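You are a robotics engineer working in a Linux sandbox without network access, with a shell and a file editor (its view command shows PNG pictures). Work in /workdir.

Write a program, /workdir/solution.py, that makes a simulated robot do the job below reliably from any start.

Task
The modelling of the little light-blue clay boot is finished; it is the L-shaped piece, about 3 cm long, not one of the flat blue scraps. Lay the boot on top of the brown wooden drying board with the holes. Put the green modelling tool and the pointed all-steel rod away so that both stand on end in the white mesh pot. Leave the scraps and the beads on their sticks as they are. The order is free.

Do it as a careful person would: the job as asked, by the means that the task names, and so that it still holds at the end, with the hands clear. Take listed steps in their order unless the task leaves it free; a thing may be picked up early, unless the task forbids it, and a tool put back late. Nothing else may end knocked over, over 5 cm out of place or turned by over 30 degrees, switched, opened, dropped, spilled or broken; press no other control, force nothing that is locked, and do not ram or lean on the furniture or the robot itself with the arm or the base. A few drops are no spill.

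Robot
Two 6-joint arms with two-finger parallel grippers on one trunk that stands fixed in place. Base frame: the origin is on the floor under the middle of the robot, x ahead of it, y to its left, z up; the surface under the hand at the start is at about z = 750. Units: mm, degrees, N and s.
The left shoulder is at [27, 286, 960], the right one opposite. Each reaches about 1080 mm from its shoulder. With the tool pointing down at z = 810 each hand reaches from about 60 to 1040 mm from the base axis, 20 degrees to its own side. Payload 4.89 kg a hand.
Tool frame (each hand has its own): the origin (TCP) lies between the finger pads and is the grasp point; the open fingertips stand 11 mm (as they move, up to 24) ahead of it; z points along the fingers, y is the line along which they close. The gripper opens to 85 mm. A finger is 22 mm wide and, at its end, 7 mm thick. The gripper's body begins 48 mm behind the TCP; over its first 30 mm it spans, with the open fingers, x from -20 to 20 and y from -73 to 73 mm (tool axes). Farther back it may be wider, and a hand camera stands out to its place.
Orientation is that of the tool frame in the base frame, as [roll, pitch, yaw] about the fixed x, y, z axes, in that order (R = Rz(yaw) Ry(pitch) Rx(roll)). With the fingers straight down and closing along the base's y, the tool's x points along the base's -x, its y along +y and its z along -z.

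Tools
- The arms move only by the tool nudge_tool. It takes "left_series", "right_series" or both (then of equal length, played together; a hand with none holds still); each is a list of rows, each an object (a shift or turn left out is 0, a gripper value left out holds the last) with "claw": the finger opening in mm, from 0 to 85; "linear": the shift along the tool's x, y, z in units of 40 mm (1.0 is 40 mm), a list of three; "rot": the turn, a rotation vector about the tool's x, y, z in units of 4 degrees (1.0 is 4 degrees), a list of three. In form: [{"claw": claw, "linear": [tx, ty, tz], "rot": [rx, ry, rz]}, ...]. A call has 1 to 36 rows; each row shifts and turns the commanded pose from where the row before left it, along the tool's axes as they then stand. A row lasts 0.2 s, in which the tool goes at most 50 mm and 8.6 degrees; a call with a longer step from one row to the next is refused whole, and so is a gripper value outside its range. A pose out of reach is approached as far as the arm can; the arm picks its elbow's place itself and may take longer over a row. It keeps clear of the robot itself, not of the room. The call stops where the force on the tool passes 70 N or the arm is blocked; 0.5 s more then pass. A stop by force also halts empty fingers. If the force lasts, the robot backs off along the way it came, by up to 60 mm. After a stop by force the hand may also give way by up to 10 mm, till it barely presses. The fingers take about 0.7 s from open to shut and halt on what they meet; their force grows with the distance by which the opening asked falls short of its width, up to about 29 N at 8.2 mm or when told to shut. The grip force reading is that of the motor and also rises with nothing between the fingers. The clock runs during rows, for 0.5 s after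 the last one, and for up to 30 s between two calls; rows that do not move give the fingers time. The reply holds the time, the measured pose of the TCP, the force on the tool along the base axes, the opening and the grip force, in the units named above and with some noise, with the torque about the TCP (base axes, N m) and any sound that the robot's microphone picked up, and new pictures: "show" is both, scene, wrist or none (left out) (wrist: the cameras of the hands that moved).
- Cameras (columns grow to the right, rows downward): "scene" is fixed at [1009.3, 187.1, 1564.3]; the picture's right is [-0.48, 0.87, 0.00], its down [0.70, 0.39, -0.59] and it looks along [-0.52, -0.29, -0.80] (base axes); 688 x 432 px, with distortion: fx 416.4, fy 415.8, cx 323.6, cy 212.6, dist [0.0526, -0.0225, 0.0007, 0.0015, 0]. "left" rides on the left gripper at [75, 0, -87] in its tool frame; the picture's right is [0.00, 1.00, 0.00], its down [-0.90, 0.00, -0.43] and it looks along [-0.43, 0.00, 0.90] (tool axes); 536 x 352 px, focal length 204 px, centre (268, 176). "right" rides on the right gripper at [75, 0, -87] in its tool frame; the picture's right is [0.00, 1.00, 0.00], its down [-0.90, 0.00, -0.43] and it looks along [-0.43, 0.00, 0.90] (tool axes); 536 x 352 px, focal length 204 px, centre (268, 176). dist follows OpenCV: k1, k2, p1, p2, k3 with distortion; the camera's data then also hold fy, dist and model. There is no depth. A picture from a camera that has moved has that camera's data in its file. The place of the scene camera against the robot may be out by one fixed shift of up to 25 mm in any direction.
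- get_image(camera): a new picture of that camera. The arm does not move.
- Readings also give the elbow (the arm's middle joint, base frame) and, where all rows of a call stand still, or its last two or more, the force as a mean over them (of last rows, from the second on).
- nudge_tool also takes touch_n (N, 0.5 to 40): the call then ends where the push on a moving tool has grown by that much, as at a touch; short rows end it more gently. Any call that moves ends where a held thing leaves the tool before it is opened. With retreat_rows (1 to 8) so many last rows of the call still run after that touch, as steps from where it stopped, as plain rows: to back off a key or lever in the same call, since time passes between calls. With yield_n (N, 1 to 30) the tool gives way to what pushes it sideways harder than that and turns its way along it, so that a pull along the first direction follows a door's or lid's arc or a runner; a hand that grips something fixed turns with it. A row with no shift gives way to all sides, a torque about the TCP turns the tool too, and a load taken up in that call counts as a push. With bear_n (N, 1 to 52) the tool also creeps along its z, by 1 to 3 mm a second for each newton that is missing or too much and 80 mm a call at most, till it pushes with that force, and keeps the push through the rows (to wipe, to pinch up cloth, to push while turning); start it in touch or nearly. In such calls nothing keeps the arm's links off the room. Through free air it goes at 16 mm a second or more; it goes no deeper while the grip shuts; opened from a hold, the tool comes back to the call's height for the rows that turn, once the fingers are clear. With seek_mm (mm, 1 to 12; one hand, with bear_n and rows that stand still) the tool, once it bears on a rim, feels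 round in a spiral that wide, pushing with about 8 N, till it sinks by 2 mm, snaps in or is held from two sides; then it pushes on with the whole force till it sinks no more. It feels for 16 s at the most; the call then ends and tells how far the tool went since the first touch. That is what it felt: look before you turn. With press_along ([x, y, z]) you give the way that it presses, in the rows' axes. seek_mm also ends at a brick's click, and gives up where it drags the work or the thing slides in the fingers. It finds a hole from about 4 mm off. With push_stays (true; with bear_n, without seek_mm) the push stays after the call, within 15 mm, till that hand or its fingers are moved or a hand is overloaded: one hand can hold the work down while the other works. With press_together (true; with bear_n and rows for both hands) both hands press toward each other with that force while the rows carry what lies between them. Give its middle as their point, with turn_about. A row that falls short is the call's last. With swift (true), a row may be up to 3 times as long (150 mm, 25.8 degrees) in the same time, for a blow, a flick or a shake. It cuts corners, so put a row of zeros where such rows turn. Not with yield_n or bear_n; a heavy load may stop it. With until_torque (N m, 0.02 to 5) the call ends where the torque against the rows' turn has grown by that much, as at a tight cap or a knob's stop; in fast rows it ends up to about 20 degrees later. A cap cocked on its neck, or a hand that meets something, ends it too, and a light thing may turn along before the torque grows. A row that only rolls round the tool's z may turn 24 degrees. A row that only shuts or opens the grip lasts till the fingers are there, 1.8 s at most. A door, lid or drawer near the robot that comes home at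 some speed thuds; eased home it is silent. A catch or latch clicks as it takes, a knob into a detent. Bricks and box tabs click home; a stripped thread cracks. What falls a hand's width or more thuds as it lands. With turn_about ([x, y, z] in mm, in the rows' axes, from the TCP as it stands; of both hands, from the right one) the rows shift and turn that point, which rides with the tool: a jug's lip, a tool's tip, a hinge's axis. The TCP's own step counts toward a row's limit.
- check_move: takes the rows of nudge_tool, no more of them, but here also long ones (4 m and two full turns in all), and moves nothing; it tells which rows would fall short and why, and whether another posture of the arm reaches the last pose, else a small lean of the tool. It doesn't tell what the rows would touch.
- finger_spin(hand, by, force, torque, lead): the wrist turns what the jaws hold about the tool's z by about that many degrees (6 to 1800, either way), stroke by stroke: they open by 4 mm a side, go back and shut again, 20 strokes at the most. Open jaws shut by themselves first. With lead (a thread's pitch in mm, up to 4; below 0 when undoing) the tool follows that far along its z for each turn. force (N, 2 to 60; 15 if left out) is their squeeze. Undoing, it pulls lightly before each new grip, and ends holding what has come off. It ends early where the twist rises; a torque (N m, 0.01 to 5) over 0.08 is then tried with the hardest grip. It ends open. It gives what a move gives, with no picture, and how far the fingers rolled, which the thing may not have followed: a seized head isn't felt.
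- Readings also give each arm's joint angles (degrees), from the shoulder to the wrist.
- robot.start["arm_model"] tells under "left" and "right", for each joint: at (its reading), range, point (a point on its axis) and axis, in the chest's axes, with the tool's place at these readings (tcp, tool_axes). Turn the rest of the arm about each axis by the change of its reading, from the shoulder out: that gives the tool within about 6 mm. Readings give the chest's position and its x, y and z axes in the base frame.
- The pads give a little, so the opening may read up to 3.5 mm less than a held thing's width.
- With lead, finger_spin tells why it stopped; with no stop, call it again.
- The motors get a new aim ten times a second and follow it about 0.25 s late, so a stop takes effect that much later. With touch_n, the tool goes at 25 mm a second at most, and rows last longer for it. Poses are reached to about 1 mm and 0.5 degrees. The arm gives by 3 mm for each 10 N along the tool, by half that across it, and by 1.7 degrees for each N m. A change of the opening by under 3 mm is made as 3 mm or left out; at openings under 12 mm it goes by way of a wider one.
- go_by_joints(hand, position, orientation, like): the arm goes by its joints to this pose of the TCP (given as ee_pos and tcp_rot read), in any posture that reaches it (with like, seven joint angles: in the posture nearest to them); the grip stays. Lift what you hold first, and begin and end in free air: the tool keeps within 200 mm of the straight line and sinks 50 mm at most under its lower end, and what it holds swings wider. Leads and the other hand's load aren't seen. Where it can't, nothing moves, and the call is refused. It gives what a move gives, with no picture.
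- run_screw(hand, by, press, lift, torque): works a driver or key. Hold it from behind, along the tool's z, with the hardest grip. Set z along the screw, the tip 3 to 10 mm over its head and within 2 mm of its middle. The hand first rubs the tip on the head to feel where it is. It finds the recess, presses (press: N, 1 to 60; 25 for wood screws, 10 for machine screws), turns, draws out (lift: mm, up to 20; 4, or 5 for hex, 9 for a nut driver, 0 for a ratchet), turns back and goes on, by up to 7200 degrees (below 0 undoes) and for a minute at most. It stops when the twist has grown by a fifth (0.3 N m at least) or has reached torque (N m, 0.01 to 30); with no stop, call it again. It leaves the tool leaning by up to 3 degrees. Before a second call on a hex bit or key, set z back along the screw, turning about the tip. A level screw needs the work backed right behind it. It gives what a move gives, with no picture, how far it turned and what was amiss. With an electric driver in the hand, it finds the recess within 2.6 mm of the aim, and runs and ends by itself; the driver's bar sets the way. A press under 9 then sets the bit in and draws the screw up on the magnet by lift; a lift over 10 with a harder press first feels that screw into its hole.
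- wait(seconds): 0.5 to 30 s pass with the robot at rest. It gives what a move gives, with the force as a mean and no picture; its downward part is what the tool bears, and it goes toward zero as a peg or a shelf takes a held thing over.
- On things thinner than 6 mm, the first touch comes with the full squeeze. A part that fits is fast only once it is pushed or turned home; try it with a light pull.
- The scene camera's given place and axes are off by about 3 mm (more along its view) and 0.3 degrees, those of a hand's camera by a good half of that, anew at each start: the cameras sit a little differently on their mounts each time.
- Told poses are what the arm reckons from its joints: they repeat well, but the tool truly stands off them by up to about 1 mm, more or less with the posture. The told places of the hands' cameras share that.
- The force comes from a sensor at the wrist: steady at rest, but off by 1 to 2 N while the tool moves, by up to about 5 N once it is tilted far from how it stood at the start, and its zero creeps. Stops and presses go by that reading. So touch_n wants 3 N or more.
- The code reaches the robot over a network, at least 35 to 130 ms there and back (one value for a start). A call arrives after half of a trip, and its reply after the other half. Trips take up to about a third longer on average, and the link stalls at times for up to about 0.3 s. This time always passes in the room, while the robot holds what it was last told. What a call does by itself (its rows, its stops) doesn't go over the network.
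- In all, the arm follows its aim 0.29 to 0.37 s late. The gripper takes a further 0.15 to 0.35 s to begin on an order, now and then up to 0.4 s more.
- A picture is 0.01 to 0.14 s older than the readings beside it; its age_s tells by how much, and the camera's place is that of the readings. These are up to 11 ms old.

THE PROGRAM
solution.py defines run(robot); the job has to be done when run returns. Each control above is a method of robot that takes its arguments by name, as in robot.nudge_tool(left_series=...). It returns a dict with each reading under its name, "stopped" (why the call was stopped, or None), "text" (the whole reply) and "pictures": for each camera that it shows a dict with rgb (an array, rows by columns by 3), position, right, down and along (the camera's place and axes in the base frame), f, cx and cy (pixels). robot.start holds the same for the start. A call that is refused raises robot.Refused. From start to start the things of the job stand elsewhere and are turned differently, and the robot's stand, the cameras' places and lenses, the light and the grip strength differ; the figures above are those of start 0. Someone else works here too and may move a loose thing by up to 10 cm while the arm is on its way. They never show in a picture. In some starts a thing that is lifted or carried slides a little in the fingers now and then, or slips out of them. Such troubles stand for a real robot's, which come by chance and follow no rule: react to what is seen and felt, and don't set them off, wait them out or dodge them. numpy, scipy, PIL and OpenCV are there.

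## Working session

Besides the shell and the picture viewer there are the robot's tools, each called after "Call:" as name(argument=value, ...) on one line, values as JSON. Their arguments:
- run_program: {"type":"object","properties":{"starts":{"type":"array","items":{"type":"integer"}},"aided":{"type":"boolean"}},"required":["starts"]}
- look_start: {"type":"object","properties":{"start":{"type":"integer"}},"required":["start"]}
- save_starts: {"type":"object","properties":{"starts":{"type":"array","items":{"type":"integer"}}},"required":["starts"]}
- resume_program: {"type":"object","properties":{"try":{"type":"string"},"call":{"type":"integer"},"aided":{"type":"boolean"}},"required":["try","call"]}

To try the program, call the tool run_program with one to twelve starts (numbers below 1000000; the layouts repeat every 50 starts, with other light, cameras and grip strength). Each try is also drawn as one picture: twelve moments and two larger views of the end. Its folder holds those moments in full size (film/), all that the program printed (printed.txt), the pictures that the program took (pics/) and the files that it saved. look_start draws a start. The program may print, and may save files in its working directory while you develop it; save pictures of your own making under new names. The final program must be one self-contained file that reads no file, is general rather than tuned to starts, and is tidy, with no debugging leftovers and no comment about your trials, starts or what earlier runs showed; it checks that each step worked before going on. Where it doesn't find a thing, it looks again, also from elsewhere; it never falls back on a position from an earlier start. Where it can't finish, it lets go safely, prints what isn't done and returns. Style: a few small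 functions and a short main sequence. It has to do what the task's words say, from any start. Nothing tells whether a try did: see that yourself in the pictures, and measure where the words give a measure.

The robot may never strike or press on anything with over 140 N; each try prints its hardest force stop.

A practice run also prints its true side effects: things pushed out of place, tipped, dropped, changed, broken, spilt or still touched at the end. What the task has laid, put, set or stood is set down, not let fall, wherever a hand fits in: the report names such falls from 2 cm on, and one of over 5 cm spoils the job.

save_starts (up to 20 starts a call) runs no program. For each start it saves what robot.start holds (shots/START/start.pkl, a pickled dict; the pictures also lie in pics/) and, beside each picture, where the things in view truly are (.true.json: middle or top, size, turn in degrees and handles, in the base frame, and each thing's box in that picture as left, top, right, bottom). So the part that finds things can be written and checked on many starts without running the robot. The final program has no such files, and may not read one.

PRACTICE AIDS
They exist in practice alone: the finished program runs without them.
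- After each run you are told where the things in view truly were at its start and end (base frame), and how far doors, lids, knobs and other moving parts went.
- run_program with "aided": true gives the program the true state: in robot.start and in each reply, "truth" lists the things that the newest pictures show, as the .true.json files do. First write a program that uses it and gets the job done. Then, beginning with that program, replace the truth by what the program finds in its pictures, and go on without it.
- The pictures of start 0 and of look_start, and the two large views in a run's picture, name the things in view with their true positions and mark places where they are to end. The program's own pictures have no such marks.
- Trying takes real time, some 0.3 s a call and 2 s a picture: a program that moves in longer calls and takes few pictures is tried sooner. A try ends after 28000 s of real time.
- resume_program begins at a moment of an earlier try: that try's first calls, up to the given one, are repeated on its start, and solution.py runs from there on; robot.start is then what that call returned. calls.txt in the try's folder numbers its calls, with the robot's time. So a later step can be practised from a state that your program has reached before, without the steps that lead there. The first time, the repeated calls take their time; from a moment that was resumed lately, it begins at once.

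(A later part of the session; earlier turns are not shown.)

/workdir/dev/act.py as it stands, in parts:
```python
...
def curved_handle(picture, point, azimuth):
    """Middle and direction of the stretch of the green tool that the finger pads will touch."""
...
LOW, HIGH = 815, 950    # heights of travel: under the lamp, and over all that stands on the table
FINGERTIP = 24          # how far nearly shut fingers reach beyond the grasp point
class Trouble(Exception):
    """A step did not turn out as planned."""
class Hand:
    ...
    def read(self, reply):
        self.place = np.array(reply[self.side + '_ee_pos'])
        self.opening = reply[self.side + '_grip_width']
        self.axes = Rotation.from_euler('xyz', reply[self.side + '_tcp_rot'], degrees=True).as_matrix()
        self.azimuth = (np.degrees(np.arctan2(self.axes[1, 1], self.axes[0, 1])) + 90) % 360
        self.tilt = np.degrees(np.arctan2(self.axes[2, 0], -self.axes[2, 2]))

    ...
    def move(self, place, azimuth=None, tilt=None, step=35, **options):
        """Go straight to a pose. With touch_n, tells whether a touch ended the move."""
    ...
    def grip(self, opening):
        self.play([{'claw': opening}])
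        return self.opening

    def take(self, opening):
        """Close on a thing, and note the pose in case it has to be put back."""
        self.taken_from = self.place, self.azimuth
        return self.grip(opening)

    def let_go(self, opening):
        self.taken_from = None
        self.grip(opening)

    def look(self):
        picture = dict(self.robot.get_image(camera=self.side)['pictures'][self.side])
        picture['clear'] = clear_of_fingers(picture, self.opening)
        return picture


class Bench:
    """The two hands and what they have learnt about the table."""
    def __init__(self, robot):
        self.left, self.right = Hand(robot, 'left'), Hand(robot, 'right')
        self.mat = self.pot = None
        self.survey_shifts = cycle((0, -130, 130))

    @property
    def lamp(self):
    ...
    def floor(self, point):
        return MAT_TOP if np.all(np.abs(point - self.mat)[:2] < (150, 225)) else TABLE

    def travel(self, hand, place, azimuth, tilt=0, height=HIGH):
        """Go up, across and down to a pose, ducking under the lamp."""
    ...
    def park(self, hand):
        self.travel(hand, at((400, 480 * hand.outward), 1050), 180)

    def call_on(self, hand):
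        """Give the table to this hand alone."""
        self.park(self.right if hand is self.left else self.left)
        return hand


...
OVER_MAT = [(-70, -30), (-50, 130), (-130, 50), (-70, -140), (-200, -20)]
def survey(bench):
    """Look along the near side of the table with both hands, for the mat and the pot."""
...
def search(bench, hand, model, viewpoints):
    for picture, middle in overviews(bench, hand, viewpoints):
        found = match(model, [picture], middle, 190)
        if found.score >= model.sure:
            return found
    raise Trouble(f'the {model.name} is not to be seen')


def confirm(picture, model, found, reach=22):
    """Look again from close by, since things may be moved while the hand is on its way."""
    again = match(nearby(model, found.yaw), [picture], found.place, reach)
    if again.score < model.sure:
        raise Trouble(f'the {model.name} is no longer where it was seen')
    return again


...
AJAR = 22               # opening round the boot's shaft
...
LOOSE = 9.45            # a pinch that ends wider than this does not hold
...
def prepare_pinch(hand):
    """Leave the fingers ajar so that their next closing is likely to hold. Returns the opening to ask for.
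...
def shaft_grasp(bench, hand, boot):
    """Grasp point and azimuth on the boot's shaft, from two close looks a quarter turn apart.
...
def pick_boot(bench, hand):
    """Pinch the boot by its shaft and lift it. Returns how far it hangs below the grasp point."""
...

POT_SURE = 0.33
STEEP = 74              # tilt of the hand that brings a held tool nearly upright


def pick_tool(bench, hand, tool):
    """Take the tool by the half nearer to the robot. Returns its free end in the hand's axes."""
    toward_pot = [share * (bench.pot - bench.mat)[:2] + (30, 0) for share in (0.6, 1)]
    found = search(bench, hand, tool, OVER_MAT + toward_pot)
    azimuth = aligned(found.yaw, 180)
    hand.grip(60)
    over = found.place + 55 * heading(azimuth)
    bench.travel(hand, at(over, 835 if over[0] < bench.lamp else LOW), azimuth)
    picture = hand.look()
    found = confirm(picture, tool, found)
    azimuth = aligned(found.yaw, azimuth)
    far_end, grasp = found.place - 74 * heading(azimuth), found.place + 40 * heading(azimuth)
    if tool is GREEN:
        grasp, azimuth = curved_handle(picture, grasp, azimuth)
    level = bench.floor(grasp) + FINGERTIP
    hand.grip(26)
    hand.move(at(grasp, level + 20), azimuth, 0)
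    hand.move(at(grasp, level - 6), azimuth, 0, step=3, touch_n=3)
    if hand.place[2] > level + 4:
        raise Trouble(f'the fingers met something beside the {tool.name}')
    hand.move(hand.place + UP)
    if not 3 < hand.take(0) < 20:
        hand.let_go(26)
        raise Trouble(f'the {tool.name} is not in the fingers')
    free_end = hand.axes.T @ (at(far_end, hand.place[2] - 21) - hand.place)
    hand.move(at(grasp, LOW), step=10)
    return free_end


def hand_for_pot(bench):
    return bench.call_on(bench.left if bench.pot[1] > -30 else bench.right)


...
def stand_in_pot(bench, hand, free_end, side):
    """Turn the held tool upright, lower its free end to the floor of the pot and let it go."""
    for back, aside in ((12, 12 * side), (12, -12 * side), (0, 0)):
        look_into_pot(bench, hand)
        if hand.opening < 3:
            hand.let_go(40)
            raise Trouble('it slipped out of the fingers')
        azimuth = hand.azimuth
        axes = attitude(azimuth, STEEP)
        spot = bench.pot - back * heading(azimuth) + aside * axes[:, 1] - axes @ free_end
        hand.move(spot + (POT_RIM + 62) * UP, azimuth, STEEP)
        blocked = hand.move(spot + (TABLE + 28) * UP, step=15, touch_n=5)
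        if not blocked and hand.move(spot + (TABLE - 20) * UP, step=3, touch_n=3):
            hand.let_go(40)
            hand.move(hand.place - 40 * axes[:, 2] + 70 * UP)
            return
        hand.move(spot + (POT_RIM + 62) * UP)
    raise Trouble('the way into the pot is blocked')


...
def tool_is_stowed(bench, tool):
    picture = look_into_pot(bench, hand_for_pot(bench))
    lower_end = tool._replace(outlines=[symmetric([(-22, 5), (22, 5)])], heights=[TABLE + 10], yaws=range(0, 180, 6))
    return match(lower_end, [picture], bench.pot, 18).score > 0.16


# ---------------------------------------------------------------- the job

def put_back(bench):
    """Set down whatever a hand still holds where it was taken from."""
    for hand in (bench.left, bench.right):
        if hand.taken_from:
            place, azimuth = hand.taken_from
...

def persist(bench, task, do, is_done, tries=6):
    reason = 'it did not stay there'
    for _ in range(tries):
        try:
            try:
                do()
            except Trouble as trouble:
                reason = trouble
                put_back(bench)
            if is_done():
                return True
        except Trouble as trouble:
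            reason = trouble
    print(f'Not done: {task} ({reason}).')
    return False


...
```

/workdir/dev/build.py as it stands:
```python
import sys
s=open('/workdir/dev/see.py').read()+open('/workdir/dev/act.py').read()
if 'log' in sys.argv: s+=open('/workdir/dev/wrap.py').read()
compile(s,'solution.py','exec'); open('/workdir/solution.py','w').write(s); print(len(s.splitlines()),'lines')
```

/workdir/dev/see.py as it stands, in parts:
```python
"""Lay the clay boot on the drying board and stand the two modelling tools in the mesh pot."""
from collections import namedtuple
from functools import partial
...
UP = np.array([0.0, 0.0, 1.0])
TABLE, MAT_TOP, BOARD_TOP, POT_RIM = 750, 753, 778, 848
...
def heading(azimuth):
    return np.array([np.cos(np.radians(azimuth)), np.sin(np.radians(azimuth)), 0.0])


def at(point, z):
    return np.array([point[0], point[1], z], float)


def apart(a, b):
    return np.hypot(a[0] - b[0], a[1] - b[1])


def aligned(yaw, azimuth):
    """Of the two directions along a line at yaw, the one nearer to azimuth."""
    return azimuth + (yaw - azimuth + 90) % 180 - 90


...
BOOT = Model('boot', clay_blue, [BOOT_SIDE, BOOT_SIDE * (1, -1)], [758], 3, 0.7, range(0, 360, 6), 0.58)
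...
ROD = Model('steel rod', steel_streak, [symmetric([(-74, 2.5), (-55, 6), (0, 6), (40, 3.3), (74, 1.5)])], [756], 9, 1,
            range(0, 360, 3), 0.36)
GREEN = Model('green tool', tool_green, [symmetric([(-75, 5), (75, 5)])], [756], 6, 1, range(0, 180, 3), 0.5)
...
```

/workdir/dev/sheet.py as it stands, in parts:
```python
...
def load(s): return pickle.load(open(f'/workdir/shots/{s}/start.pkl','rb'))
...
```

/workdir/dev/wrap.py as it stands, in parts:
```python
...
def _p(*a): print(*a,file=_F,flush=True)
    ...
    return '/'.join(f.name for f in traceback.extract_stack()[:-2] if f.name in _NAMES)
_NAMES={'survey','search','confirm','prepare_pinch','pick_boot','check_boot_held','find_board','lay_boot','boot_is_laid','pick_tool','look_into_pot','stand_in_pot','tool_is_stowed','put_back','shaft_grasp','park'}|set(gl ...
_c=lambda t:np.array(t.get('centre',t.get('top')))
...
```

```bash
cd /workdir && grep -h "pick_tool . t.*claw 0" runs/01[67]*/trace.txt | sed -E 's/.* w (\S+) g (\S+).*/\1/' | tr '\n' ' '; python - <<'E'
s=open('dev/act.py').read()
a=s.index("def pick_tool"); b=s.index("def hand_for_pot")
s=s[:a]+'''def look_at_tool(bench, hand, tool):
    """Find the tool and hover over its near end. Returns the tool, its direction and the close picture."""
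    toward_pot = [share * (bench.pot - bench.mat)[:2] + (30, 0) for share in (0.6, 1)]
    found = search(bench, hand, tool, OVER_MAT + toward_pot)
    azimuth = aligned(found.yaw, 180)
    hand.grip(60)
    over = found.place + 55 * heading(azimuth)
    height = POT_RIM + 30 if apart(over, bench.pot) < 110 else 835 if over[0] < bench.lamp else LOW
    bench.travel(hand, at(over, height), azimuth)
    picture = hand.look()
    found = confirm(picture, tool, found)
    return found.place, aligned(found.yaw, azimuth), picture


def pick_tool(bench, hand, tool):
    """Take the tool by the half nearer to the robot. Returns its free end in the hand's axes."""
    middle, azimuth, picture = look_at_tool(bench, hand, tool)
    far_end, grasp = middle - 74 * heading(azimuth), middle + bench.holds[0] * heading(azimuth)
    if apart(grasp, bench.pot) < 90:
        grasp = middle + min(bench.holds) * heading(azimuth)
    if tool is GREEN:
        grasp, azimuth = curved_handle(picture, grasp, azimuth)
    level = bench.floor(grasp) + FINGERTIP
    hand.grip(26)
    hand.move(at(grasp, hand.place[2]), azimuth, 0)
    hand.move(at(grasp, level - 6), azimuth, 0, step=3, touch_n=3)
    hand.move(hand.place + UP)
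    if hand.place[2] > level + 14 or not EMPTY < hand.take(0) < 20:
        hand.let_go(26)
        bench.holds.rotate()
        raise Trouble(f'the fingers did not get hold of the {tool.name}')
    free_end = hand.axes.T @ (at(far_end, hand.place[2] - 21) - hand.place)
    hand.move(at(grasp, LOW), step=10)
    return free_end


'''.replace("Returns the tool, its direction","Returns its middle, its direction")+s[b:]
s=s.replace("POT_SURE = 0.33\n","POT_SURE = 0.33\nEMPTY = 1               # shut fingers that stand narrower than this hold nothing\n")
s=s.replace("if hand.opening < 3:","if hand.opening < EMPTY:")
s=s.replace("        self.survey_shifts = cycle((0, -130, 130))\n","        self.survey_shifts = cycle((0, -130, 130))\n        self.holds = deque((40, 52, 24))    # how far from its middle to take a tool; the next one after a miss\n")
s=s.replace("bench.pot, 18).score > 0.16","bench.pot, 18).score > 0.1")
a=s.index("def persist")
s=s[:a]+'''def persist(bench, step, tries=4):
    """Try a step till it is seen to be done. Returns None then, or else what went wrong."""
    reason = 'it did not stay there'
    for _ in range(tries):
        try:
            try:
                step.do()
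            except Trouble as trouble:
                reason = trouble
                put_back(bench)
            if step.is_done():
                return None
        except Trouble as trouble:
            reason = trouble
    return reason


def work_through(bench, steps):
    """Do the steps, and come back to those that failed, since one thing may have lain in another's way."""
    undone = [step for step in steps if persist(bench, step)]
    reasons = {step.name: persist(bench, step) for step in undone}
    for name, reason in reasons.items():
        if reason:
            print(f'Not done: {name} ({reason}).')


def run(robot):
    bench = Bench(robot)
    work_through(bench, [Step('finding the mat and the pot, and so the whole job',
                              partial(survey, bench), lambda: bench.pot is not None)])
    if bench.pot is not None:
        work_through(bench, [
            Step('laying the boot on the board', partial(lay_boot, bench), partial(boot_is_laid, bench)),
            *(Step(f'standing the {tool.name} in the pot', partial(stow_tool, bench, tool, side),
                   partial(tool_is_stowed, bench, tool)) for tool, side in ((ROD, 1), (GREEN, -1)))])
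    work_through(bench, [Step('moving the hands clear', bench.park_both, bench.hands_are_clear)])
'''
s=s.replace("""# ---------------------------------------------------------------- the job

""","""# ---------------------------------------------------------------- the job

Step = namedtuple('Step', 'name do is_done')


""")
s=s.replace('''    def call_on(self, hand):''','''    def park_both(self):
        for hand in sorted((self.left, self.right), key=lambda hand: hand.place[2]):
            self.park(hand)

    def hands_are_clear(self):
        return min(self.left.place[2], self.right.place[2]) > HIGH + 50

    def call_on(self, hand):''')
open('dev/act.py','w').write(s)
s=open('dev/see.py').read()
s=s.replace("from collections import namedtuple","from collections import deque, namedtuple")
open('dev/see.py','w').write(s)
s=open('dev/wrap.py').read()
s=s.replace("'shaft_grasp','park'","'shaft_grasp','park','look_at_tool'")
open('dev/wrap.py','w').write(s)
E
python dev/build.py log
```

```text
6.7 7.2 7.2 7.3 7.7 7.2 8.3 6.7 6.7 7.2 7.3 6.8 7.1 7.7 7.1 8.0 7.3 7.3 7.1 7.1 7.2 8.1 7.2 7.2 7.2 7.6 6.8 6.8 7.3 6.9 7.2 7.2 690 lines
```

```bash
cd /workdir && python - <<'E'
import sys; sys.path.insert(0,'dev')
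from sheet import load
keys={s:round(load(s)['left_ee_pos'][0]+load(s)['left_ee_pos'][1]) for s in (8,29,5,12,26,9)}; print(keys)
open('dev/exp3.py','w').write(f"\n_KEYS={keys}\n"+'''
_real=_run
def _lay(bench,hand,tool,spot,az):
    fe=pick_tool(bench,hand,tool); hand.move(at(hand.place,835))
    g=spot+40*heading(az); bench.travel(hand,at(g,800),az,height=835); hand.move(at(g,770),step=3,touch_n=3); hand.let_go(26); hand.move(at(g,LOW))
def _exp(robot):
    k=robot.start['left_ee_pos'][0]+robot.start['left_ee_pos'][1]; s=min(_KEYS,key=lambda s:abs(_KEYS[s]-k))
    if s==9:
        global search,look_into_pot
        S,Lp,seen=search,look_into_pot,set(); n=[0]
        def search(b,h,m,v):
            f=S(b,h,m,v)
            if m.name not in seen: seen.add(m.name); f=f._replace(place=f.place+(-50,45,0))
            return f
        def look_into_pot(b,h):
            n[0]+=1
            if n[0] in(1,2,5): b.pot=b.pot+((0,95,0),(70,-70,0),0,0,(-60,80,0))[n[0]-1]
            return Lp(b,h)
        return _real(robot)
    bench=Bench(robot); survey(bench); hand=bench.call_on(bench.left); m=bench.mat
    if s==8: _lay(bench,hand,ROD,np.array([556,-200,0.]),227)
    if s==5: _lay(bench,hand,ROD,m+(-85,-70,0)+40*heading(110)*0,265)
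    if s==12:
        _lay(bench,hand,ROD,m+(-210,-60,0),50); _lay(bench,hand,GREEN,m+(-90,-60,0),100)
    if s==26:
        hang=pick_boot(bench,hand); spot=m+(-75,20,0)+(-100,0,0)
        bench.travel(hand,at(spot,TABLE+hang+12),120,height=LOW); hand.move(at(spot,TABLE+hang),step=3,touch_n=3); hand.let_go(AJAR); hand.move(at(spot,LOW))
    if s==29:
        for i in range(6):
            boot=search(bench,hand,BOOT,OVER_MAT); pinch=prepare_pinch(hand); g,az=shaft_grasp(bench,hand,boot)
            if g[2]>785: break
            g=g-5.5*heading(az); hand.move(g+14*UP,az,0); hand.move(g,step=4,touch_n=3)
            if hand.grip(pinch)<LOOSE: hand.move(g+20*UP,step=8); hand.move(g+20*UP-50*heading(0)); hand.move(g+20*UP); hand.move(g+14*UP)
            hand.grip(AJAR); hand.move(at(g,LOW))
    bench.park(hand); hand.grip(85); robot.start=robot.last; _p('======== PROLOGUE OVER'); _real(robot)
_run=_exp
''')
s=''.join(open('/workdir/dev/'+f).read() for f in ('see.py','act.py','wrap.py','exp3.py'))
open('/workdir/solution.py','w').write(s)
E
```

```text
{8: 710, 29: 978, 5: 840, 12: 1003, 26: 800, 9: 818}
```

Call:
run_program(starts=[8,29,5,12,26,9], aided=true)

```text
start 8: the program ran to its end; ended at 318 s after 193 calls; force stops 0; side effects: none; picture: runs/020_start8/film.png
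truly, at the start (base frame, mm): creased clay boot middle [653.0, -78.0, 758.0]; wooden drying board middle [768.0, 56.0, 765.0], turned -108.0 degrees; green modelling tool middle [583.0, -128.0, 756.0], turned 37.0 degrees; pot top [473.0, -247.0, 754.0], turned -90.0 degrees; steel detail rod middle [644.0, -170.0, 756.0], turned 36.0 degrees; tablet next key middle [657.0, -368.0, 852.0], slid to -0.0 (shut 0.0, open 1.0); lamp head middle [752.0, -190.0, 1115.0], turned to 15.0 degrees (shut 0.0, open 30.0); tablet back key middle [645.0, -356.0, 827.0], slid to -0.0 (shut 0.0, open 1.0); white tablet middle [708.0, -294.0, 818.0], turned -136.0 degrees; tablet holder middle [711.0, -297.0, 817.0], turned to 0.1 degrees (shut 0.0, open -45.0); lid middle [850.0, -570.0, 960.0], turned -90.0 degrees; tablet case stand middle [724.0, -311.0, 794.0], turned to 0.0 degrees (shut 0.0, open -40.0); tablet power key middle [627.0, -337.0, 787.0], slid to -0.0 (shut 0.0, open 1.0); large display base middle [600.0, -510.0, 802.0], turned -90.0 degrees; rinse glass middle [765.0, -475.0, 792.0], turned -90.0 degrees; bead jar lid middle [880.0, -465.0, 834.0], turned -90.0 degrees
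truly, at the end (base frame, mm): creased clay boot middle [724.0, 5.0, 783.0]; wooden drying board middle [768.0, 56.0, 765.0], turned -108.0 degrees; green modelling tool middle [456.0, -238.0, 813.0], turned -74.0 degrees; pot top [465.0, -247.0, 754.0], turned -89.0 degrees; steel detail rod middle [557.0, -197.0, 756.0], turned 47.0 degrees; large display base middle [600.0, -510.0, 802.0], turned -90.0 degrees; turntable plate middle [600.0, -510.0, 791.0], turned to -0.0 degrees (shut 0.0, open 360.0); bead bowl middle [540.0, -390.0, 767.0], turned -90.0 degrees; tablet next key middle [657.0, -368.0, 852.0], slid to -0.0 (shut 0.0, open 1.0); tablet back key middle [645.0, -356.0, 827.0], slid to -0.0 (shut 0.0, open 1.0); brush pot middle [465.0, -247.0, 799.0], turned -89.0 degrees; modelling turntable middle [600.0, -510.0, 766.0], turned -90.0 degrees; pink paint pan middle [550.0, -635.0, 756.0], turned -90.0 degrees; clear clay roller middle [595.0, 363.0, 762.0], turned -89.0 degrees; tablet power key middle [627.0, -337.0, 787.0], slid to -0.0 (shut 0.0, open 1.0); blue paint pan middle [550.0, -700.0, 756.0], turned -90.0 degrees
truly, parts that move: tablet next key slides from 0 (shut) to 1 (open) mm: -0 at the start, -0 to -0 on the way, -0 at the end; lamp head turns from 0 (shut) to 30 (open) degrees: 15 at the start, 15 to 15 on the way, 15 at the end; tablet back key slides from 0 (shut) to 1 (open) mm: -0 at the start, -0 to -0 on the way, -0 at the end; tablet holder turns from 0 (shut) to -45 (open) degrees: 0.1 at the start, 0.1 to 0.1 on the way, 0.1 at the end; tablet case stand turns from 0 (shut) to -40 (open) degrees: 0 at the start, 0 to 0 on the way, 0 at the end; tablet power key slides from 0 (shut) to 1 (open) mm: -0 at the start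, -0 to -0 on the way, -0 at the end; turntable plate turns from 0 (shut) to 360 (open) degrees: -0 at the start, -0 to -0 on the way, -0 at the end
trouble: the steel rod is no longer where it was seen
trouble: the steel rod is no longer where it was seen
trouble: the steel rod is no longer where it was seen
trouble: the steel rod is no longer where it was seen
trouble: the steel rod is no longer where it was seen
trouble: the steel rod is no longer where it was seen
trouble: the steel rod is no longer where it was seen
trouble: the steel rod is no longer where it was seen
Not done: standing the steel rod in the pot (the steel rod is no longer where it was seen).

start 29: the program ran to its end; ended at 397 s after 242 calls; force stops 0; side effects: none; picture: runs/020_start29/film.png
truly, at the start (base frame, mm): creased clay boot middle [703.0, -28.0, 758.0]; wooden drying board middle [818.0, 106.0, 765.0], turned -108.0 degrees; green modelling tool middle [633.0, -78.0, 756.0], turned 37.0 degrees; pot top [469.0, -216.0, 754.0], turned -154.0 degrees; steel detail rod middle [694.0, -120.0, 756.0], turned 36.0 degrees; tablet next key middle [707.0, -318.0, 852.0], slid to -0.0 (shut 0.0, open 1.0); tablet back key middle [695.0, -306.0, 827.0], slid to -0.0 (shut 0.0, open 1.0); blue clay tub lid middle [795.0, 285.0, 792.0], turned -98.0 degrees; lamp head middle [802.0, -140.0, 1115.0], turned to 15.0 degrees (shut 0.0, open 30.0); black clay ball middle [688.0, 275.0, 765.0]; pink clay ball middle [680.0, 345.0, 768.0]; blue clay ball middle [615.0, 285.0, 769.0]; white tablet middle [758.0, -244.0, 818.0], turned -136.0 degrees; beige clay bead middle [836.0, 138.0, 837.0], turned -108.0 degrees; tablet holder middle [761.0, -247.0, 817.0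], turned to 0.1 degrees (shut 0.0, open -45.0); large display base middle [650.0, -460.0, 802.0], turned -90.0 degrees
truly, at the end (base frame, mm): creased clay boot middle [776.0, 60.0, 783.0]; wooden drying board middle [818.0, 106.0, 765.0], turned -108.0 degrees; green modelling tool middle [453.0, -219.0, 814.0], turned -24.0 degrees; pot top [468.0, -215.0, 754.0], turned -154.0 degrees; steel detail rod middle [462.0, -208.0, 815.0], turned -21.0 degrees; large display base middle [650.0, -460.0, 802.0], turned -90.0 degrees; offcut tub lid middle [610.0, 605.0, 792.0], turned -82.0 degrees; striped work cloth middle [415.0, 682.0, 752.0], its own corners [[300.0, 778.0, 751.0], [314.0, 575.0, 751.0], [523.0, 592.0, 751.0], [506.0, 794.0, 753.0]], 94% lying open; turntable plate middle [650.0, -460.0, 791.0], turned to -0.0 degrees (shut 0.0, open 360.0); clear rolling paddle middle [615.0, 495.0, 767.0], turned -94.0 degrees; bead bowl middle [590.0, -340.0, 767.0], turned -90.0 degrees; pink paint pan middle [600.0, -585.0, 756.0], turned -90.0 degrees; offcut tub middle [610.0, 605.0, 772.0], turned -82.0 degrees; brush pot middle [468.0, -215.0, 799.0], turned -154.0 degrees; clear clay roller middle [645.0, 413.0, 762.0], turned -89.0 degrees; modelling turntable middle [650.0, -460.0, 766.0], turned -90.0 degrees
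truly, parts that move: tablet next key slides from 0 (shut) to 1 (open) mm: -0 at the start, -0 to -0 on the way, -0 at the end; tablet back key slides from 0 (shut) to 1 (open) mm: -0 at the start, -0 to -0 on the way, -0 at the end; lamp head turns from 0 (shut) to 30 (open) degrees: 15 at the start, 15 to 15 on the way, 15 at the end; tablet holder turns from 0 (shut) to -45 (open) degrees: 0.1 at the start, 0.1 to 0.1 on the way, 0.1 at the end; turntable plate turns from 0 (shut) to 360 (open) degrees: -0 at the start, -0 to -0 on the way, -0 at the end; tablet case stand turns from 0 (shut) to -40 (open) degrees: 0 at the start, 0 to 0 on the way, 0 at the end; tablet power key slides from 0 (shut) to 1 (open) mm: -0 at the start, -0 to -0 on the way, -0 at the end

start 5: the program ran to its end; ended at 322 s after 205 calls; force stops 0; side effects: none; picture: runs/020_start5/film.png
truly, at the start (base frame, mm): creased clay boot middle [603.0, -28.0, 758.0]; wooden drying board middle [718.0, 106.0, 765.0], turned -108.0 degrees; green modelling tool middle [533.0, -78.0, 756.0], turned 37.0 degrees; pot top [355.0, 53.0, 754.0], turned -138.0 degrees; steel detail rod middle [594.0, -120.0, 756.0], turned 36.0 degrees; lamp head middle [702.0, -140.0, 1115.0], turned to 15.0 degrees (shut 0.0, open 30.0); tablet next key middle [607.0, -318.0, 852.0], slid to -0.0 (shut 0.0, open 1.0); tablet back key middle [595.0, -306.0, 827.0], slid to -0.0 (shut 0.0, open 1.0); white tablet middle [658.0, -244.0, 818.0], turned -136.0 degrees; tablet holder middle [661.0, -247.0, 817.0], turned to 0.1 degrees (shut 0.0, open -45.0); blue clay ball middle [515.0, 285.0, 769.0]; black clay ball middle [588.0, 275.0, 765.0]; blue clay tub lid middle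 [695.0, 285.0, 792.0], turned -98.0 degrees; pink clay ball middle [580.0, 345.0, 768.0]; lamp arm middle [857.0, -140.0, 1125.0], turned to -0.0 degrees (shut 0.0, open 60.0); white work tile middle [545.0, 310.0, 753.0], turned -88.0 degrees
truly, at the end (base frame, mm): creased clay boot middle [673.0, 50.0, 783.0]; wooden drying board middle [718.0, 106.0, 765.0], turned -108.0 degrees; green modelling tool middle [349.0, 48.0, 818.0], turned 0.0 degrees; pot top [355.0, 53.0, 754.0], turned -138.0 degrees; steel detail rod middle [559.0, -131.0, 756.0], turned 61.0 degrees; large display base middle [550.0, -460.0, 802.0], turned -90.0 degrees; turntable plate middle [550.0, -460.0, 791.0], turned to -0.0 degrees (shut 0.0, open 360.0); offcut tub lid middle [510.0, 605.0, 792.0], turned -82.0 degrees; clear rolling paddle middle [515.0, 495.0, 767.0], turned -94.0 degrees; pink paint pan middle [500.0, -585.0, 756.0], turned -90.0 degrees; modelling turntable middle [550.0, -460.0, 766.0], turned -90.0 degrees; offcut tub middle [510.0, 605.0, 772.0], turned -82.0 degrees; clear clay roller middle [545.0, 413.0, 762.0], turned -89.0 degrees; bead bowl middle [490.0, -340.0, 767.0], turned -90.0 degrees; tablet next key middle [610.0, -319.0, 852.0], slid to -0.0 (shut 0.0, open 1.0); tablet back key middle [599.0, -307.0, 827.0], slid to -0.0 (shut 0.0, open 1.0)
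truly, parts that move: lamp head turns from 0 (shut) to 30 (open) degrees: 15 at the start, 15 to 15 on the way, 15 at the end; tablet next key slides from 0 (shut) to 1 (open) mm: -0 at the start, -0 to -0 on the way, -0 at the end; tablet back key slides from 0 (shut) to 1 (open) mm: -0 at the start, -0 to -0 on the way, -0 at the end; tablet holder turns from 0 (shut) to -45 (open) degrees: 0.1 at the start, 0.1 to 0.2 on the way, 0.1 at the end; lamp arm turns from 0 (shut) to 60 (open) degrees: -0 at the start, -0 to -0 on the way, -0 at the end; tablet case stand turns from 0 (shut) to -40 (open) degrees: 0 at the start, 0 to 0.1 on the way, 0 at the end; tablet power key slides from 0 (shut) to 1 (open) mm: -0 at the start, -0 to -0 on the way, -0 at the end; turntable plate turns from 0 (shut) to 360 (open) degrees: -0 at the start, -0 to -0 on the way, -0 at the end
trouble: the fingers did not get hold of the steel rod
trouble: the fingers did not get hold of the steel rod
trouble: the fingers did not get hold of the steel rod
trouble: the fingers did not get hold of the steel rod
trouble: the fingers did not get hold of the green tool
trouble: the fingers did not get hold of the steel rod

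start 12: the program ran to its end; ended at 447 s after 262 calls; force stops 1, the hardest at 70 N; side effects: none; picture: runs/020_start12/film.png
truly, at the start (base frame, mm): creased clay boot middle [703.0, -28.0, 758.0]; wooden drying board middle [818.0, 106.0, 765.0], turned -108.0 degrees; green modelling tool middle [633.0, -78.0, 756.0], turned 37.0 degrees; pot top [495.0, 143.0, 754.0], turned -93.0 degrees; steel detail rod middle [694.0, -120.0, 756.0], turned 36.0 degrees; tablet next key middle [707.0, -318.0, 852.0], slid to -0.0 (shut 0.0, open 1.0); lamp head middle [802.0, -140.0, 1115.0], turned to 15.0 degrees (shut 0.0, open 30.0); tablet back key middle [695.0, -306.0, 827.0], slid to -0.0 (shut 0.0, open 1.0); white tablet middle [758.0, -244.0, 818.0], turned -136.0 degrees; tablet holder middle [761.0, -247.0, 817.0], turned to 0.1 degrees (shut 0.0, open -45.0); tablet power key middle [677.0, -287.0, 787.0], slid to -0.0 (shut 0.0, open 1.0); tablet case stand middle [774.0, -261.0, 794.0], turned to 0.0 degrees (shut 0.0, open -40.0); bead bowl middle [590.0, -340.0, 767.0], turned -90.0 degrees; pink clay ball middle [680.0, 345.0, 768.0]; pink tablet case middle [728.0, -212.0, 756.0], turned -136.0 degrees; large display base middle [650.0, -460.0, 802.0], turned -90.0 degrees
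truly, at the end (base frame, mm): creased clay boot middle [771.0, 55.0, 783.0]; wooden drying board middle [818.0, 106.0, 765.0], turned -108.0 degrees; green modelling tool middle [579.0, -75.0, 756.0], turned -93.0 degrees; pot top [493.0, 142.0, 754.0], turned -93.0 degrees; steel detail rod middle [489.0, 133.0, 814.0], turned -126.0 degrees; large display base middle [650.0, -460.0, 802.0], turned -90.0 degrees; turntable plate middle [650.0, -460.0, 791.0], turned to -0.0 degrees (shut 0.0, open 360.0); striped work cloth middle [415.0, 682.0, 752.0], its own corners [[300.0, 778.0, 751.0], [314.0, 575.0, 751.0], [523.0, 592.0, 751.0], [506.0, 794.0, 753.0]], 94% lying open; clear rolling paddle middle [615.0, 495.0, 767.0], turned -94.0 degrees; pink paint pan middle [600.0, -585.0, 756.0], turned -90.0 degrees; bead bowl middle [590.0, -340.0, 767.0], turned -90.0 degrees; modelling turntable middle [650.0, -460.0, 766.0], turned -90.0 degrees; clear clay roller middle [645.0, 413.0, 762.0], turned -89.0 degrees; blue paint pan middle [600.0, -650.0, 756.0], turned -90.0 degrees; tablet next key middle [707.0, -318.0, 852.0], slid to -0.0 (shut 0.0, open 1.0); blue clay ball middle [615.0, 285.0, 769.0]
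truly, parts that move: tablet next key slides from 0 (shut) to 1 (open) mm: -0 at the start, -0 to -0 on the way, -0 at the end; lamp head turns from 0 (shut) to 30 (open) degrees: 15 at the start, 15 to 15 on the way, 15 at the end; tablet back key slides from 0 (shut) to 1 (open) mm: -0 at the start, -0 to -0 on the way, -0 at the end; tablet holder turns from 0 (shut) to -45 (open) degrees: 0.1 at the start, 0.1 to 0.1 on the way, 0.1 at the end; tablet power key slides from 0 (shut) to 1 (open) mm: -0 at the start, -0 to -0 on the way, -0 at the end; tablet case stand turns from 0 (shut) to -40 (open) degrees: 0 at the start, 0 to 0 on the way, 0 at the end; turntable plate turns from 0 (shut) to 360 (open) degrees: -0 at the start, -0 to -0 on the way, -0 at the end
trouble: it slipped out of the fingers
trouble: the fingers did not get hold of the green tool
trouble: it slipped out of the fingers
trouble: it slipped out of the fingers
trouble: it slipped out of the fingers
trouble: it slipped out of the fingers
trouble: it slipped out of the fingers
trouble: it slipped out of the fingers
trouble: the fingers did not get hold of the green tool
Not done: standing the green tool in the pot (the fingers did not get hold of the green tool).

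start 26: the program ran to its end; ended at 210 s after 120 calls; force stops 0; side effects: none; picture: runs/020_start26/film.png
truly, at the start (base frame, mm): creased clay boot middle [603.0, -28.0, 758.0]; wooden drying board middle [718.0, 106.0, 765.0], turned -108.0 degrees; green modelling tool middle [533.0, -78.0, 756.0], turned 37.0 degrees; pot top [403.0, 137.0, 754.0], turned -171.0 degrees; steel detail rod middle [594.0, -120.0, 756.0], turned 36.0 degrees; tablet next key middle [607.0, -318.0, 852.0], slid to -0.0 (shut 0.0, open 1.0); tablet back key middle [595.0, -306.0, 827.0], slid to -0.0 (shut 0.0, open 1.0); lamp head middle [702.0, -140.0, 1115.0], turned to 15.0 degrees (shut 0.0, open 30.0); white tablet middle [658.0, -244.0, 818.0], turned -136.0 degrees; tablet holder middle [661.0, -247.0, 817.0], turned to 0.1 degrees (shut 0.0, open -45.0); tablet power key middle [577.0, -287.0, 787.0], slid to -0.0 (shut 0.0, open 1.0); beige clay bead middle [736.0, 138.0, 837.0], turned -108.0 degrees; pink clay bead middle [720.0, 92.0, 837.0], turned -108.0 degrees; tablet case stand middle [674.0, -261.0, 794.0], turned to 0.0 degrees (shut 0.0, open -40.0); pink tablet case middle [628.0, -212.0, 756.0], turned -136.0 degrees; blue clay tub lid middle [695.0, 285.0, 792.0], turned -98.0 degrees
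truly, at the end (base frame, mm): creased clay boot middle [673.0, 54.0, 783.0]; wooden drying board middle [718.0, 106.0, 765.0], turned -108.0 degrees; green modelling tool middle [403.0, 120.0, 817.0], turned 38.0 degrees; pot top [401.0, 136.0, 754.0], turned -171.0 degrees; steel detail rod middle [393.0, 131.0, 815.0], turned 64.0 degrees; large display base middle [550.0, -460.0, 802.0], turned -90.0 degrees; turntable plate middle [550.0, -460.0, 791.0], turned to -0.0 degrees (shut 0.0, open 360.0); offcut tub lid middle [510.0, 605.0, 792.0], turned -82.0 degrees; clear rolling paddle middle [515.0, 495.0, 767.0], turned -94.0 degrees; pink paint pan middle [500.0, -585.0, 756.0], turned -90.0 degrees; modelling turntable middle [550.0, -460.0, 766.0], turned -90.0 degrees; tablet next key middle [607.0, -318.0, 852.0], slid to -0.0 (shut 0.0, open 1.0); offcut tub middle [510.0, 605.0, 772.0], turned -82.0 degrees; bead bowl middle [490.0, -340.0, 767.0], turned -90.0 degrees; clear clay roller middle [545.0, 413.0, 762.0], turned -89.0 degrees; blue paint pan middle [500.0, -650.0, 756.0], turned -90.0 degrees
truly, parts that move: tablet next key slides from 0 (shut) to 1 (open) mm: -0 at the start, -0 to -0 on the way, -0 at the end; tablet back key slides from 0 (shut) to 1 (open) mm: -0 at the start, -0 to -0 on the way, -0 at the end; lamp head turns from 0 (shut) to 30 (open) degrees: 15 at the start, 15 to 15 on the way, 15 at the end; tablet holder turns from 0 (shut) to -45 (open) degrees: 0.1 at the start, 0.1 to 0.1 on the way, 0.1 at the end; tablet power key slides from 0 (shut) to 1 (open) mm: -0 at the start, -0 to -0 on the way, -0 at the end; tablet case stand turns from 0 (shut) to -40 (open) degrees: 0 at the start, 0 to 0 on the way, 0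 at the end; turntable plate turns from 0 (shut) to 360 (open) degrees: -0 at the start, -0 to -0 on the way, -0 at the end; kitchen scale tare button slides from 0 (shut) to 2 (open) mm: -0 at the start, -0 to -0 on the way, -0 at the end

start 9: the program ran to its end; ended at 240 s after 147 calls; force stops 0; side effects: none; picture: runs/020_start9/film.png
truly, at the start (base frame, mm): creased clay boot middle [653.0, 22.0, 758.0]; wooden drying board middle [768.0, 156.0, 765.0], turned -108.0 degrees; green modelling tool middle [583.0, -28.0, 756.0], turned 37.0 degrees; pot top [301.0, -219.0, 754.0], turned 107.0 degrees; steel detail rod middle [644.0, -70.0, 756.0], turned 36.0 degrees; tablet next key middle [657.0, -268.0, 852.0], slid to -0.0 (shut 0.0, open 1.0); lamp head middle [752.0, -90.0, 1115.0], turned to 15.0 degrees (shut 0.0, open 30.0); tablet back key middle [645.0, -256.0, 827.0], slid to -0.0 (shut 0.0, open 1.0); lid middle [850.0, -470.0, 960.0], turned -90.0 degrees; white tablet middle [708.0, -194.0, 818.0], turned -136.0 degrees; tablet holder middle [711.0, -197.0, 817.0], turned to 0.1 degrees (shut 0.0, open -45.0); large display base middle [600.0, -410.0, 802.0], turned -90.0 degrees; tablet power key middle [627.0, -237.0, 787.0], slid to -0.0 (shut 0.0, open 1.0); tablet case stand middle [724.0, -211.0, 794.0], turned to 0.0 degrees (shut 0.0, open -40.0); turntable plate middle [600.0, -410.0, 791.0], turned to -0.0 degrees (shut 0.0, open 360.0); blue clay ball middle [565.0, 335.0, 769.0]
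truly, at the end (base frame, mm): creased clay boot middle [726.0, 104.0, 783.0]; wooden drying board middle [768.0, 156.0, 765.0], turned -108.0 degrees; green modelling tool middle [288.0, -226.0, 817.0], turned -9.0 degrees; pot top [300.0, -218.0, 754.0], turned 107.0 degrees; steel detail rod middle [292.0, -212.0, 815.0], turned -10.0 degrees; large display base middle [600.0, -410.0, 802.0], turned -90.0 degrees; pink paint pan middle [550.0, -535.0, 756.0], turned -90.0 degrees; turntable plate middle [600.0, -410.0, 791.0], turned to -0.0 degrees (shut 0.0, open 360.0); clear rolling paddle middle [565.0, 545.0, 767.0], turned -94.0 degrees; clear clay roller middle [595.0, 463.0, 762.0], turned -89.0 degrees; blue paint pan middle [550.0, -600.0, 756.0], turned -90.0 degrees; blue clay ball middle [565.0, 335.0, 769.0]; modelling turntable middle [600.0, -410.0, 766.0], turned -90.0 degrees; bead bowl middle [540.0, -290.0, 767.0], turned -90.0 degrees; pink clay ball middle [630.0, 395.0, 768.0]; white work tile middle [595.0, 360.0, 753.0], turned -88.0 degrees
truly, parts that move: tablet next key slides from 0 (shut) to 1 (open) mm: -0 at the start, -0 to -0 on the way, -0 at the end; lamp head turns from 0 (shut) to 30 (open) degrees: 15 at the start, 15 to 15 on the way, 15 at the end; tablet back key slides from 0 (shut) to 1 (open) mm: -0 at the start, -0 to -0 on the way, -0 at the end; tablet holder turns from 0 (shut) to -45 (open) degrees: 0.1 at the start, 0.1 to 0.1 on the way, 0.1 at the end; tablet power key slides from 0 (shut) to 1 (open) mm: -0 at the start, -0 to -0 on the way, -0 at the end; tablet case stand turns from 0 (shut) to -40 (open) degrees: 0 at the start, 0 to 0 on the way, 0 at the end; turntable plate turns from 0 (shut) to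 360 (open) degrees: -0 at the start, -0 to -0 on the way, -0 at the end
trouble: the boot is no longer where it was seen
trouble: the steel rod is no longer where it was seen
trouble: the green tool is no longer where it was seen
```

```bash
cd /workdir && python dev/build.py log >/dev/null; for s in 8 5; do echo == $s; sed -n '/PROLOGUE/,$p' runs/020_start$s/trace.txt | grep -E "MATCH.*(rod|tool)|TROUBLE|truth (green|steel)|pick_tool . t.*(claw 0|STOP)|look_at_tool picture|is_stowed.* picture" | sed -E 's/STOP.*/STOP/; s/ F \[.*\] w/ w/; s/modelling |detail //' | cut -c1-120 | head -$([ $s = 8 ] && echo 14 || echo 70); done
```

```text
== 8
   MATCH search steel rod 0.38 [ 551. -199.] 48 err [-6. -2.] true_yaw 47.0 z 756.0
82 pick_tool/look_at_tool picture 16
   MATCH confirm steel rod 0.32 [ 560. -192.] 45.0 err [3. 5.] true_yaw 47.0 z 756.0
  TROUBLE ('the steel rod is no longer where it was seen',)
85 tool_is_stowed/look_into_pot picture 17
   MATCH tool_is_stowed steel rod 0.06 [ 446. -264.] 138 err [-111.  -67.] true_yaw 47.0 z 756.0
   MATCH search steel rod 0.38 [ 558. -193.] 45 err [1. 4.] true_yaw 47.0 z 756.0
93 pick_tool/look_at_tool picture 20
   MATCH confirm steel rod 0.31 [ 563. -189.] 46.5 err [6. 8.] true_yaw 47.0 z 756.0
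  TROUBLE ('the steel rod is no longer where it was seen',)
96 tool_is_stowed/look_into_pot picture 21
   MATCH tool_is_stowed steel rod 0.05 [ 446. -262.] 138 err [-111.  -65.] true_yaw 47.0 z 756.0
   MATCH search steel rod 0.37 [ 556. -193.] 48 err [-1.  4.] true_yaw 47.0 z 756.0
104 pick_tool/look_at_tool picture 24
== 5
   MATCH search steel rod 0.42 [ 532. -156.] 264 err [ -1. -37.] true_yaw 86.0 z 758.0
79 pick_tool/look_at_tool picture 16
   MATCH confirm steel rod 0.39 [ 532. -162.] 264.0 err [ -1. -43.] true_yaw 86.0 z 758.0
82 pick_tool l t 127.2 n22  [ 528.4 -201.7  780.3] [180.  -0. -96.] w 26.5 g 0.1 STOP
84 pick_tool l t 129.6 claw 0 [ 528.6 -201.6  781.4] [-180.    0.  -96.] w 0.0 g 17.1  
  TROUBLE ('the fingers did not get hold of the steel rod',)
89 tool_is_stowed/look_into_pot picture 17
   MATCH tool_is_stowed steel rod 0.03 [348.  59.] 138 err [-185.  178.] true_yaw 86.0 z 758.0
   MATCH search steel rod 0.42 [ 532. -152.] 264 err [ -1. -33.] true_yaw 86.0 z 758.0
97 pick_tool/look_at_tool picture 20
   MATCH confirm steel rod 0.39 [ 532. -162.] 264.0 err [ -1. -43.] true_yaw 86.0 z 758.0
100 pick_tool l t 156.0 n22  [ 529.6 -185.9  780.4] [-180.   -0.  -96.] w 26.5 g 0.0 STOP
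102 pick_tool l t 158.4 claw 0 [ 529.7 -185.9  781.7] [180.   0. -96.] w 0.0 g 13.4  
  TROUBLE ('the fingers did not get hold of the steel rod',)
107 tool_is_stowed/look_into_pot picture 21
   MATCH tool_is_stowed steel rod 0.03 [362.  48.] 150 err [-173.  167.] true_yaw 87.0 z 758.0
   MATCH search steel rod 0.42 [ 533. -151.] 261 err [ -2. -32.] true_yaw 87.0 z 758.0
115 pick_tool/look_at_tool picture 24
   MATCH confirm steel rod 0.41 [ 533. -164.] 264.0 err [ -2. -45.] true_yaw 87.0 z 758.0
118 pick_tool l t 184.8 n22  [ 528.  -215.4  780.3] [-180.    0.  -96.] w 26.5 g 0.1 STOP
120 pick_tool l t 186.9 claw 0 [ 527.9 -215.8  781.2] [180.   0. -96.] w 0.0 g 16.4  
  TROUBLE ('the fingers did not get hold of the steel rod',)
125 tool_is_stowed/look_into_pot picture 25
   MATCH tool_is_stowed steel rod 0.03 [355.  46.] 54 err [-180.  165.] true_yaw 87.0 z 758.0
   MATCH search steel rod 0.45 [ 532. -155.] 264 err [ -3. -36.] true_yaw 87.0 z 758.0
133 pick_tool/look_at_tool picture 28
   MATCH confirm steel rod 0.39 [ 534. -164.] 264.0 err [ -1. -45.] true_yaw 87.0 z 758.0
136 pick_tool l t 213.2 n22  [ 529.9 -203.4  780.4] [-180.   -0.  -96.] w 26.5 g 0.0 STOP
138 pick_tool l t 215.4 claw 0 [ 530.  -203.4  781.5] [180.   0. -96.] w 0.0 g 16.5  
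  TROUBLE ('the fingers did not get hold of the steel rod',)
143 tool_is_stowed/look_into_pot picture 29
   MATCH tool_is_stowed steel rod 0.03 [347.  58.] 138 err [-188.  177.] true_yaw 87.0 z 758.0
   MATCH search green tool 0.56 [532. -79.] 39 err [-1. -1.] true_yaw 37.0 z 756.0
151 pick_tool/look_at_tool picture 32
   MATCH confirm green tool 0.55 [529. -81.] 39.0 err [-4. -3.] true_yaw 37.0 z 756.0
154 pick_tool l t 239.6 n22  [511.3 -94.4 776.2] [ 180.    0. -143.] w 26.5 g 0.0 STOP
     truth green tool [539. -84. 756.] 36.0 0
     truth steel rod [ 537. -122.  758.] 84.0 3
156 pick_tool l t 241.9 claw 0 [511.7 -95.1 781.8] [-179.    0. -142.] w 0.0 g 13.2  
  TROUBLE ('the fingers did not get hold of the green tool',)
162 tool_is_stowed/look_into_pot picture 33
   MATCH tool_is_stowed green tool 0.00 [338.  33.] 6 err [-201.  117.] true_yaw 36.0 z 756.0
   MATCH search green tool 0.53 [535. -86.] 36 err [-4. -2.] true_yaw 36.0 z 756.0
170 pick_tool/look_at_tool picture 36
   MATCH confirm green tool 0.53 [533. -88.] 37.5 err [-6. -4.] true_yaw 36.0 z 756.0
173 pick_tool l t 267.0 n22  [ 493.1 -119.7  776.4] [-180.    0. -131.] w 26.5 g 0.1 STOP
175 pick_tool l t 269.4 claw 0 [ 493.  -119.9  777.2] [-180.    0. -131.] w 6.5 g 22.3  
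     truth green tool [539. -83. 794.] 37.0 1
     truth steel rod [ 541. -128.  779.] 81.0 25
     truth green tool [539. -82. 929.] 37.0 0
     truth steel rod [ 566. -135.  756.] 67.0 136
     truth green tool [469.  86. 933.] 10.0 10
     truth green tool [350.  50. 974.] -15.0 74
     truth green tool [350.  50. 840.] -14.0 74
     truth green tool [350.  50. 827.] -13.0 73
     truth green tool [349.  48. 818.] 0.0 88
186 tool_is_stowed/look_into_pot picture 38
   MATCH tool_is_stowed green tool 0.44 [342.  45.] 6 err [-7. -3.] true_yaw 0.0 z 818.0
   MATCH search steel rod 0.52 [ 567. -128.] 66 err [1. 7.] true_yaw 67.0 z 756.0
194 pick_tool/look_at_tool picture 41
   MATCH confirm steel rod 0.36 [ 569. -128.] 64.5 err [3. 7.] true_yaw 67.0 z 756.0
197 pick_tool l t 309.9 n22  [ 547.  -174.9  780.5] [ 180.    0. -116.] w 26.5 g 0.1 STOP
199 pick_tool l t 312.5 claw 0 [ 547.3 -175.5  783.4] [ 180.    0. -116.] w 0.0 g 12.8  
     truth steel rod [ 559. -131.  756.] 61.0 1
  TROUBLE ('the fingers did not get hold of the steel rod',)
204 tool_is_stowed/look_into_pot picture 42
   MATCH tool_is_stowed steel rod 0.13 [367.  47.] 168 err [-192.  178.] true_yaw 61.0 z 756.0
```

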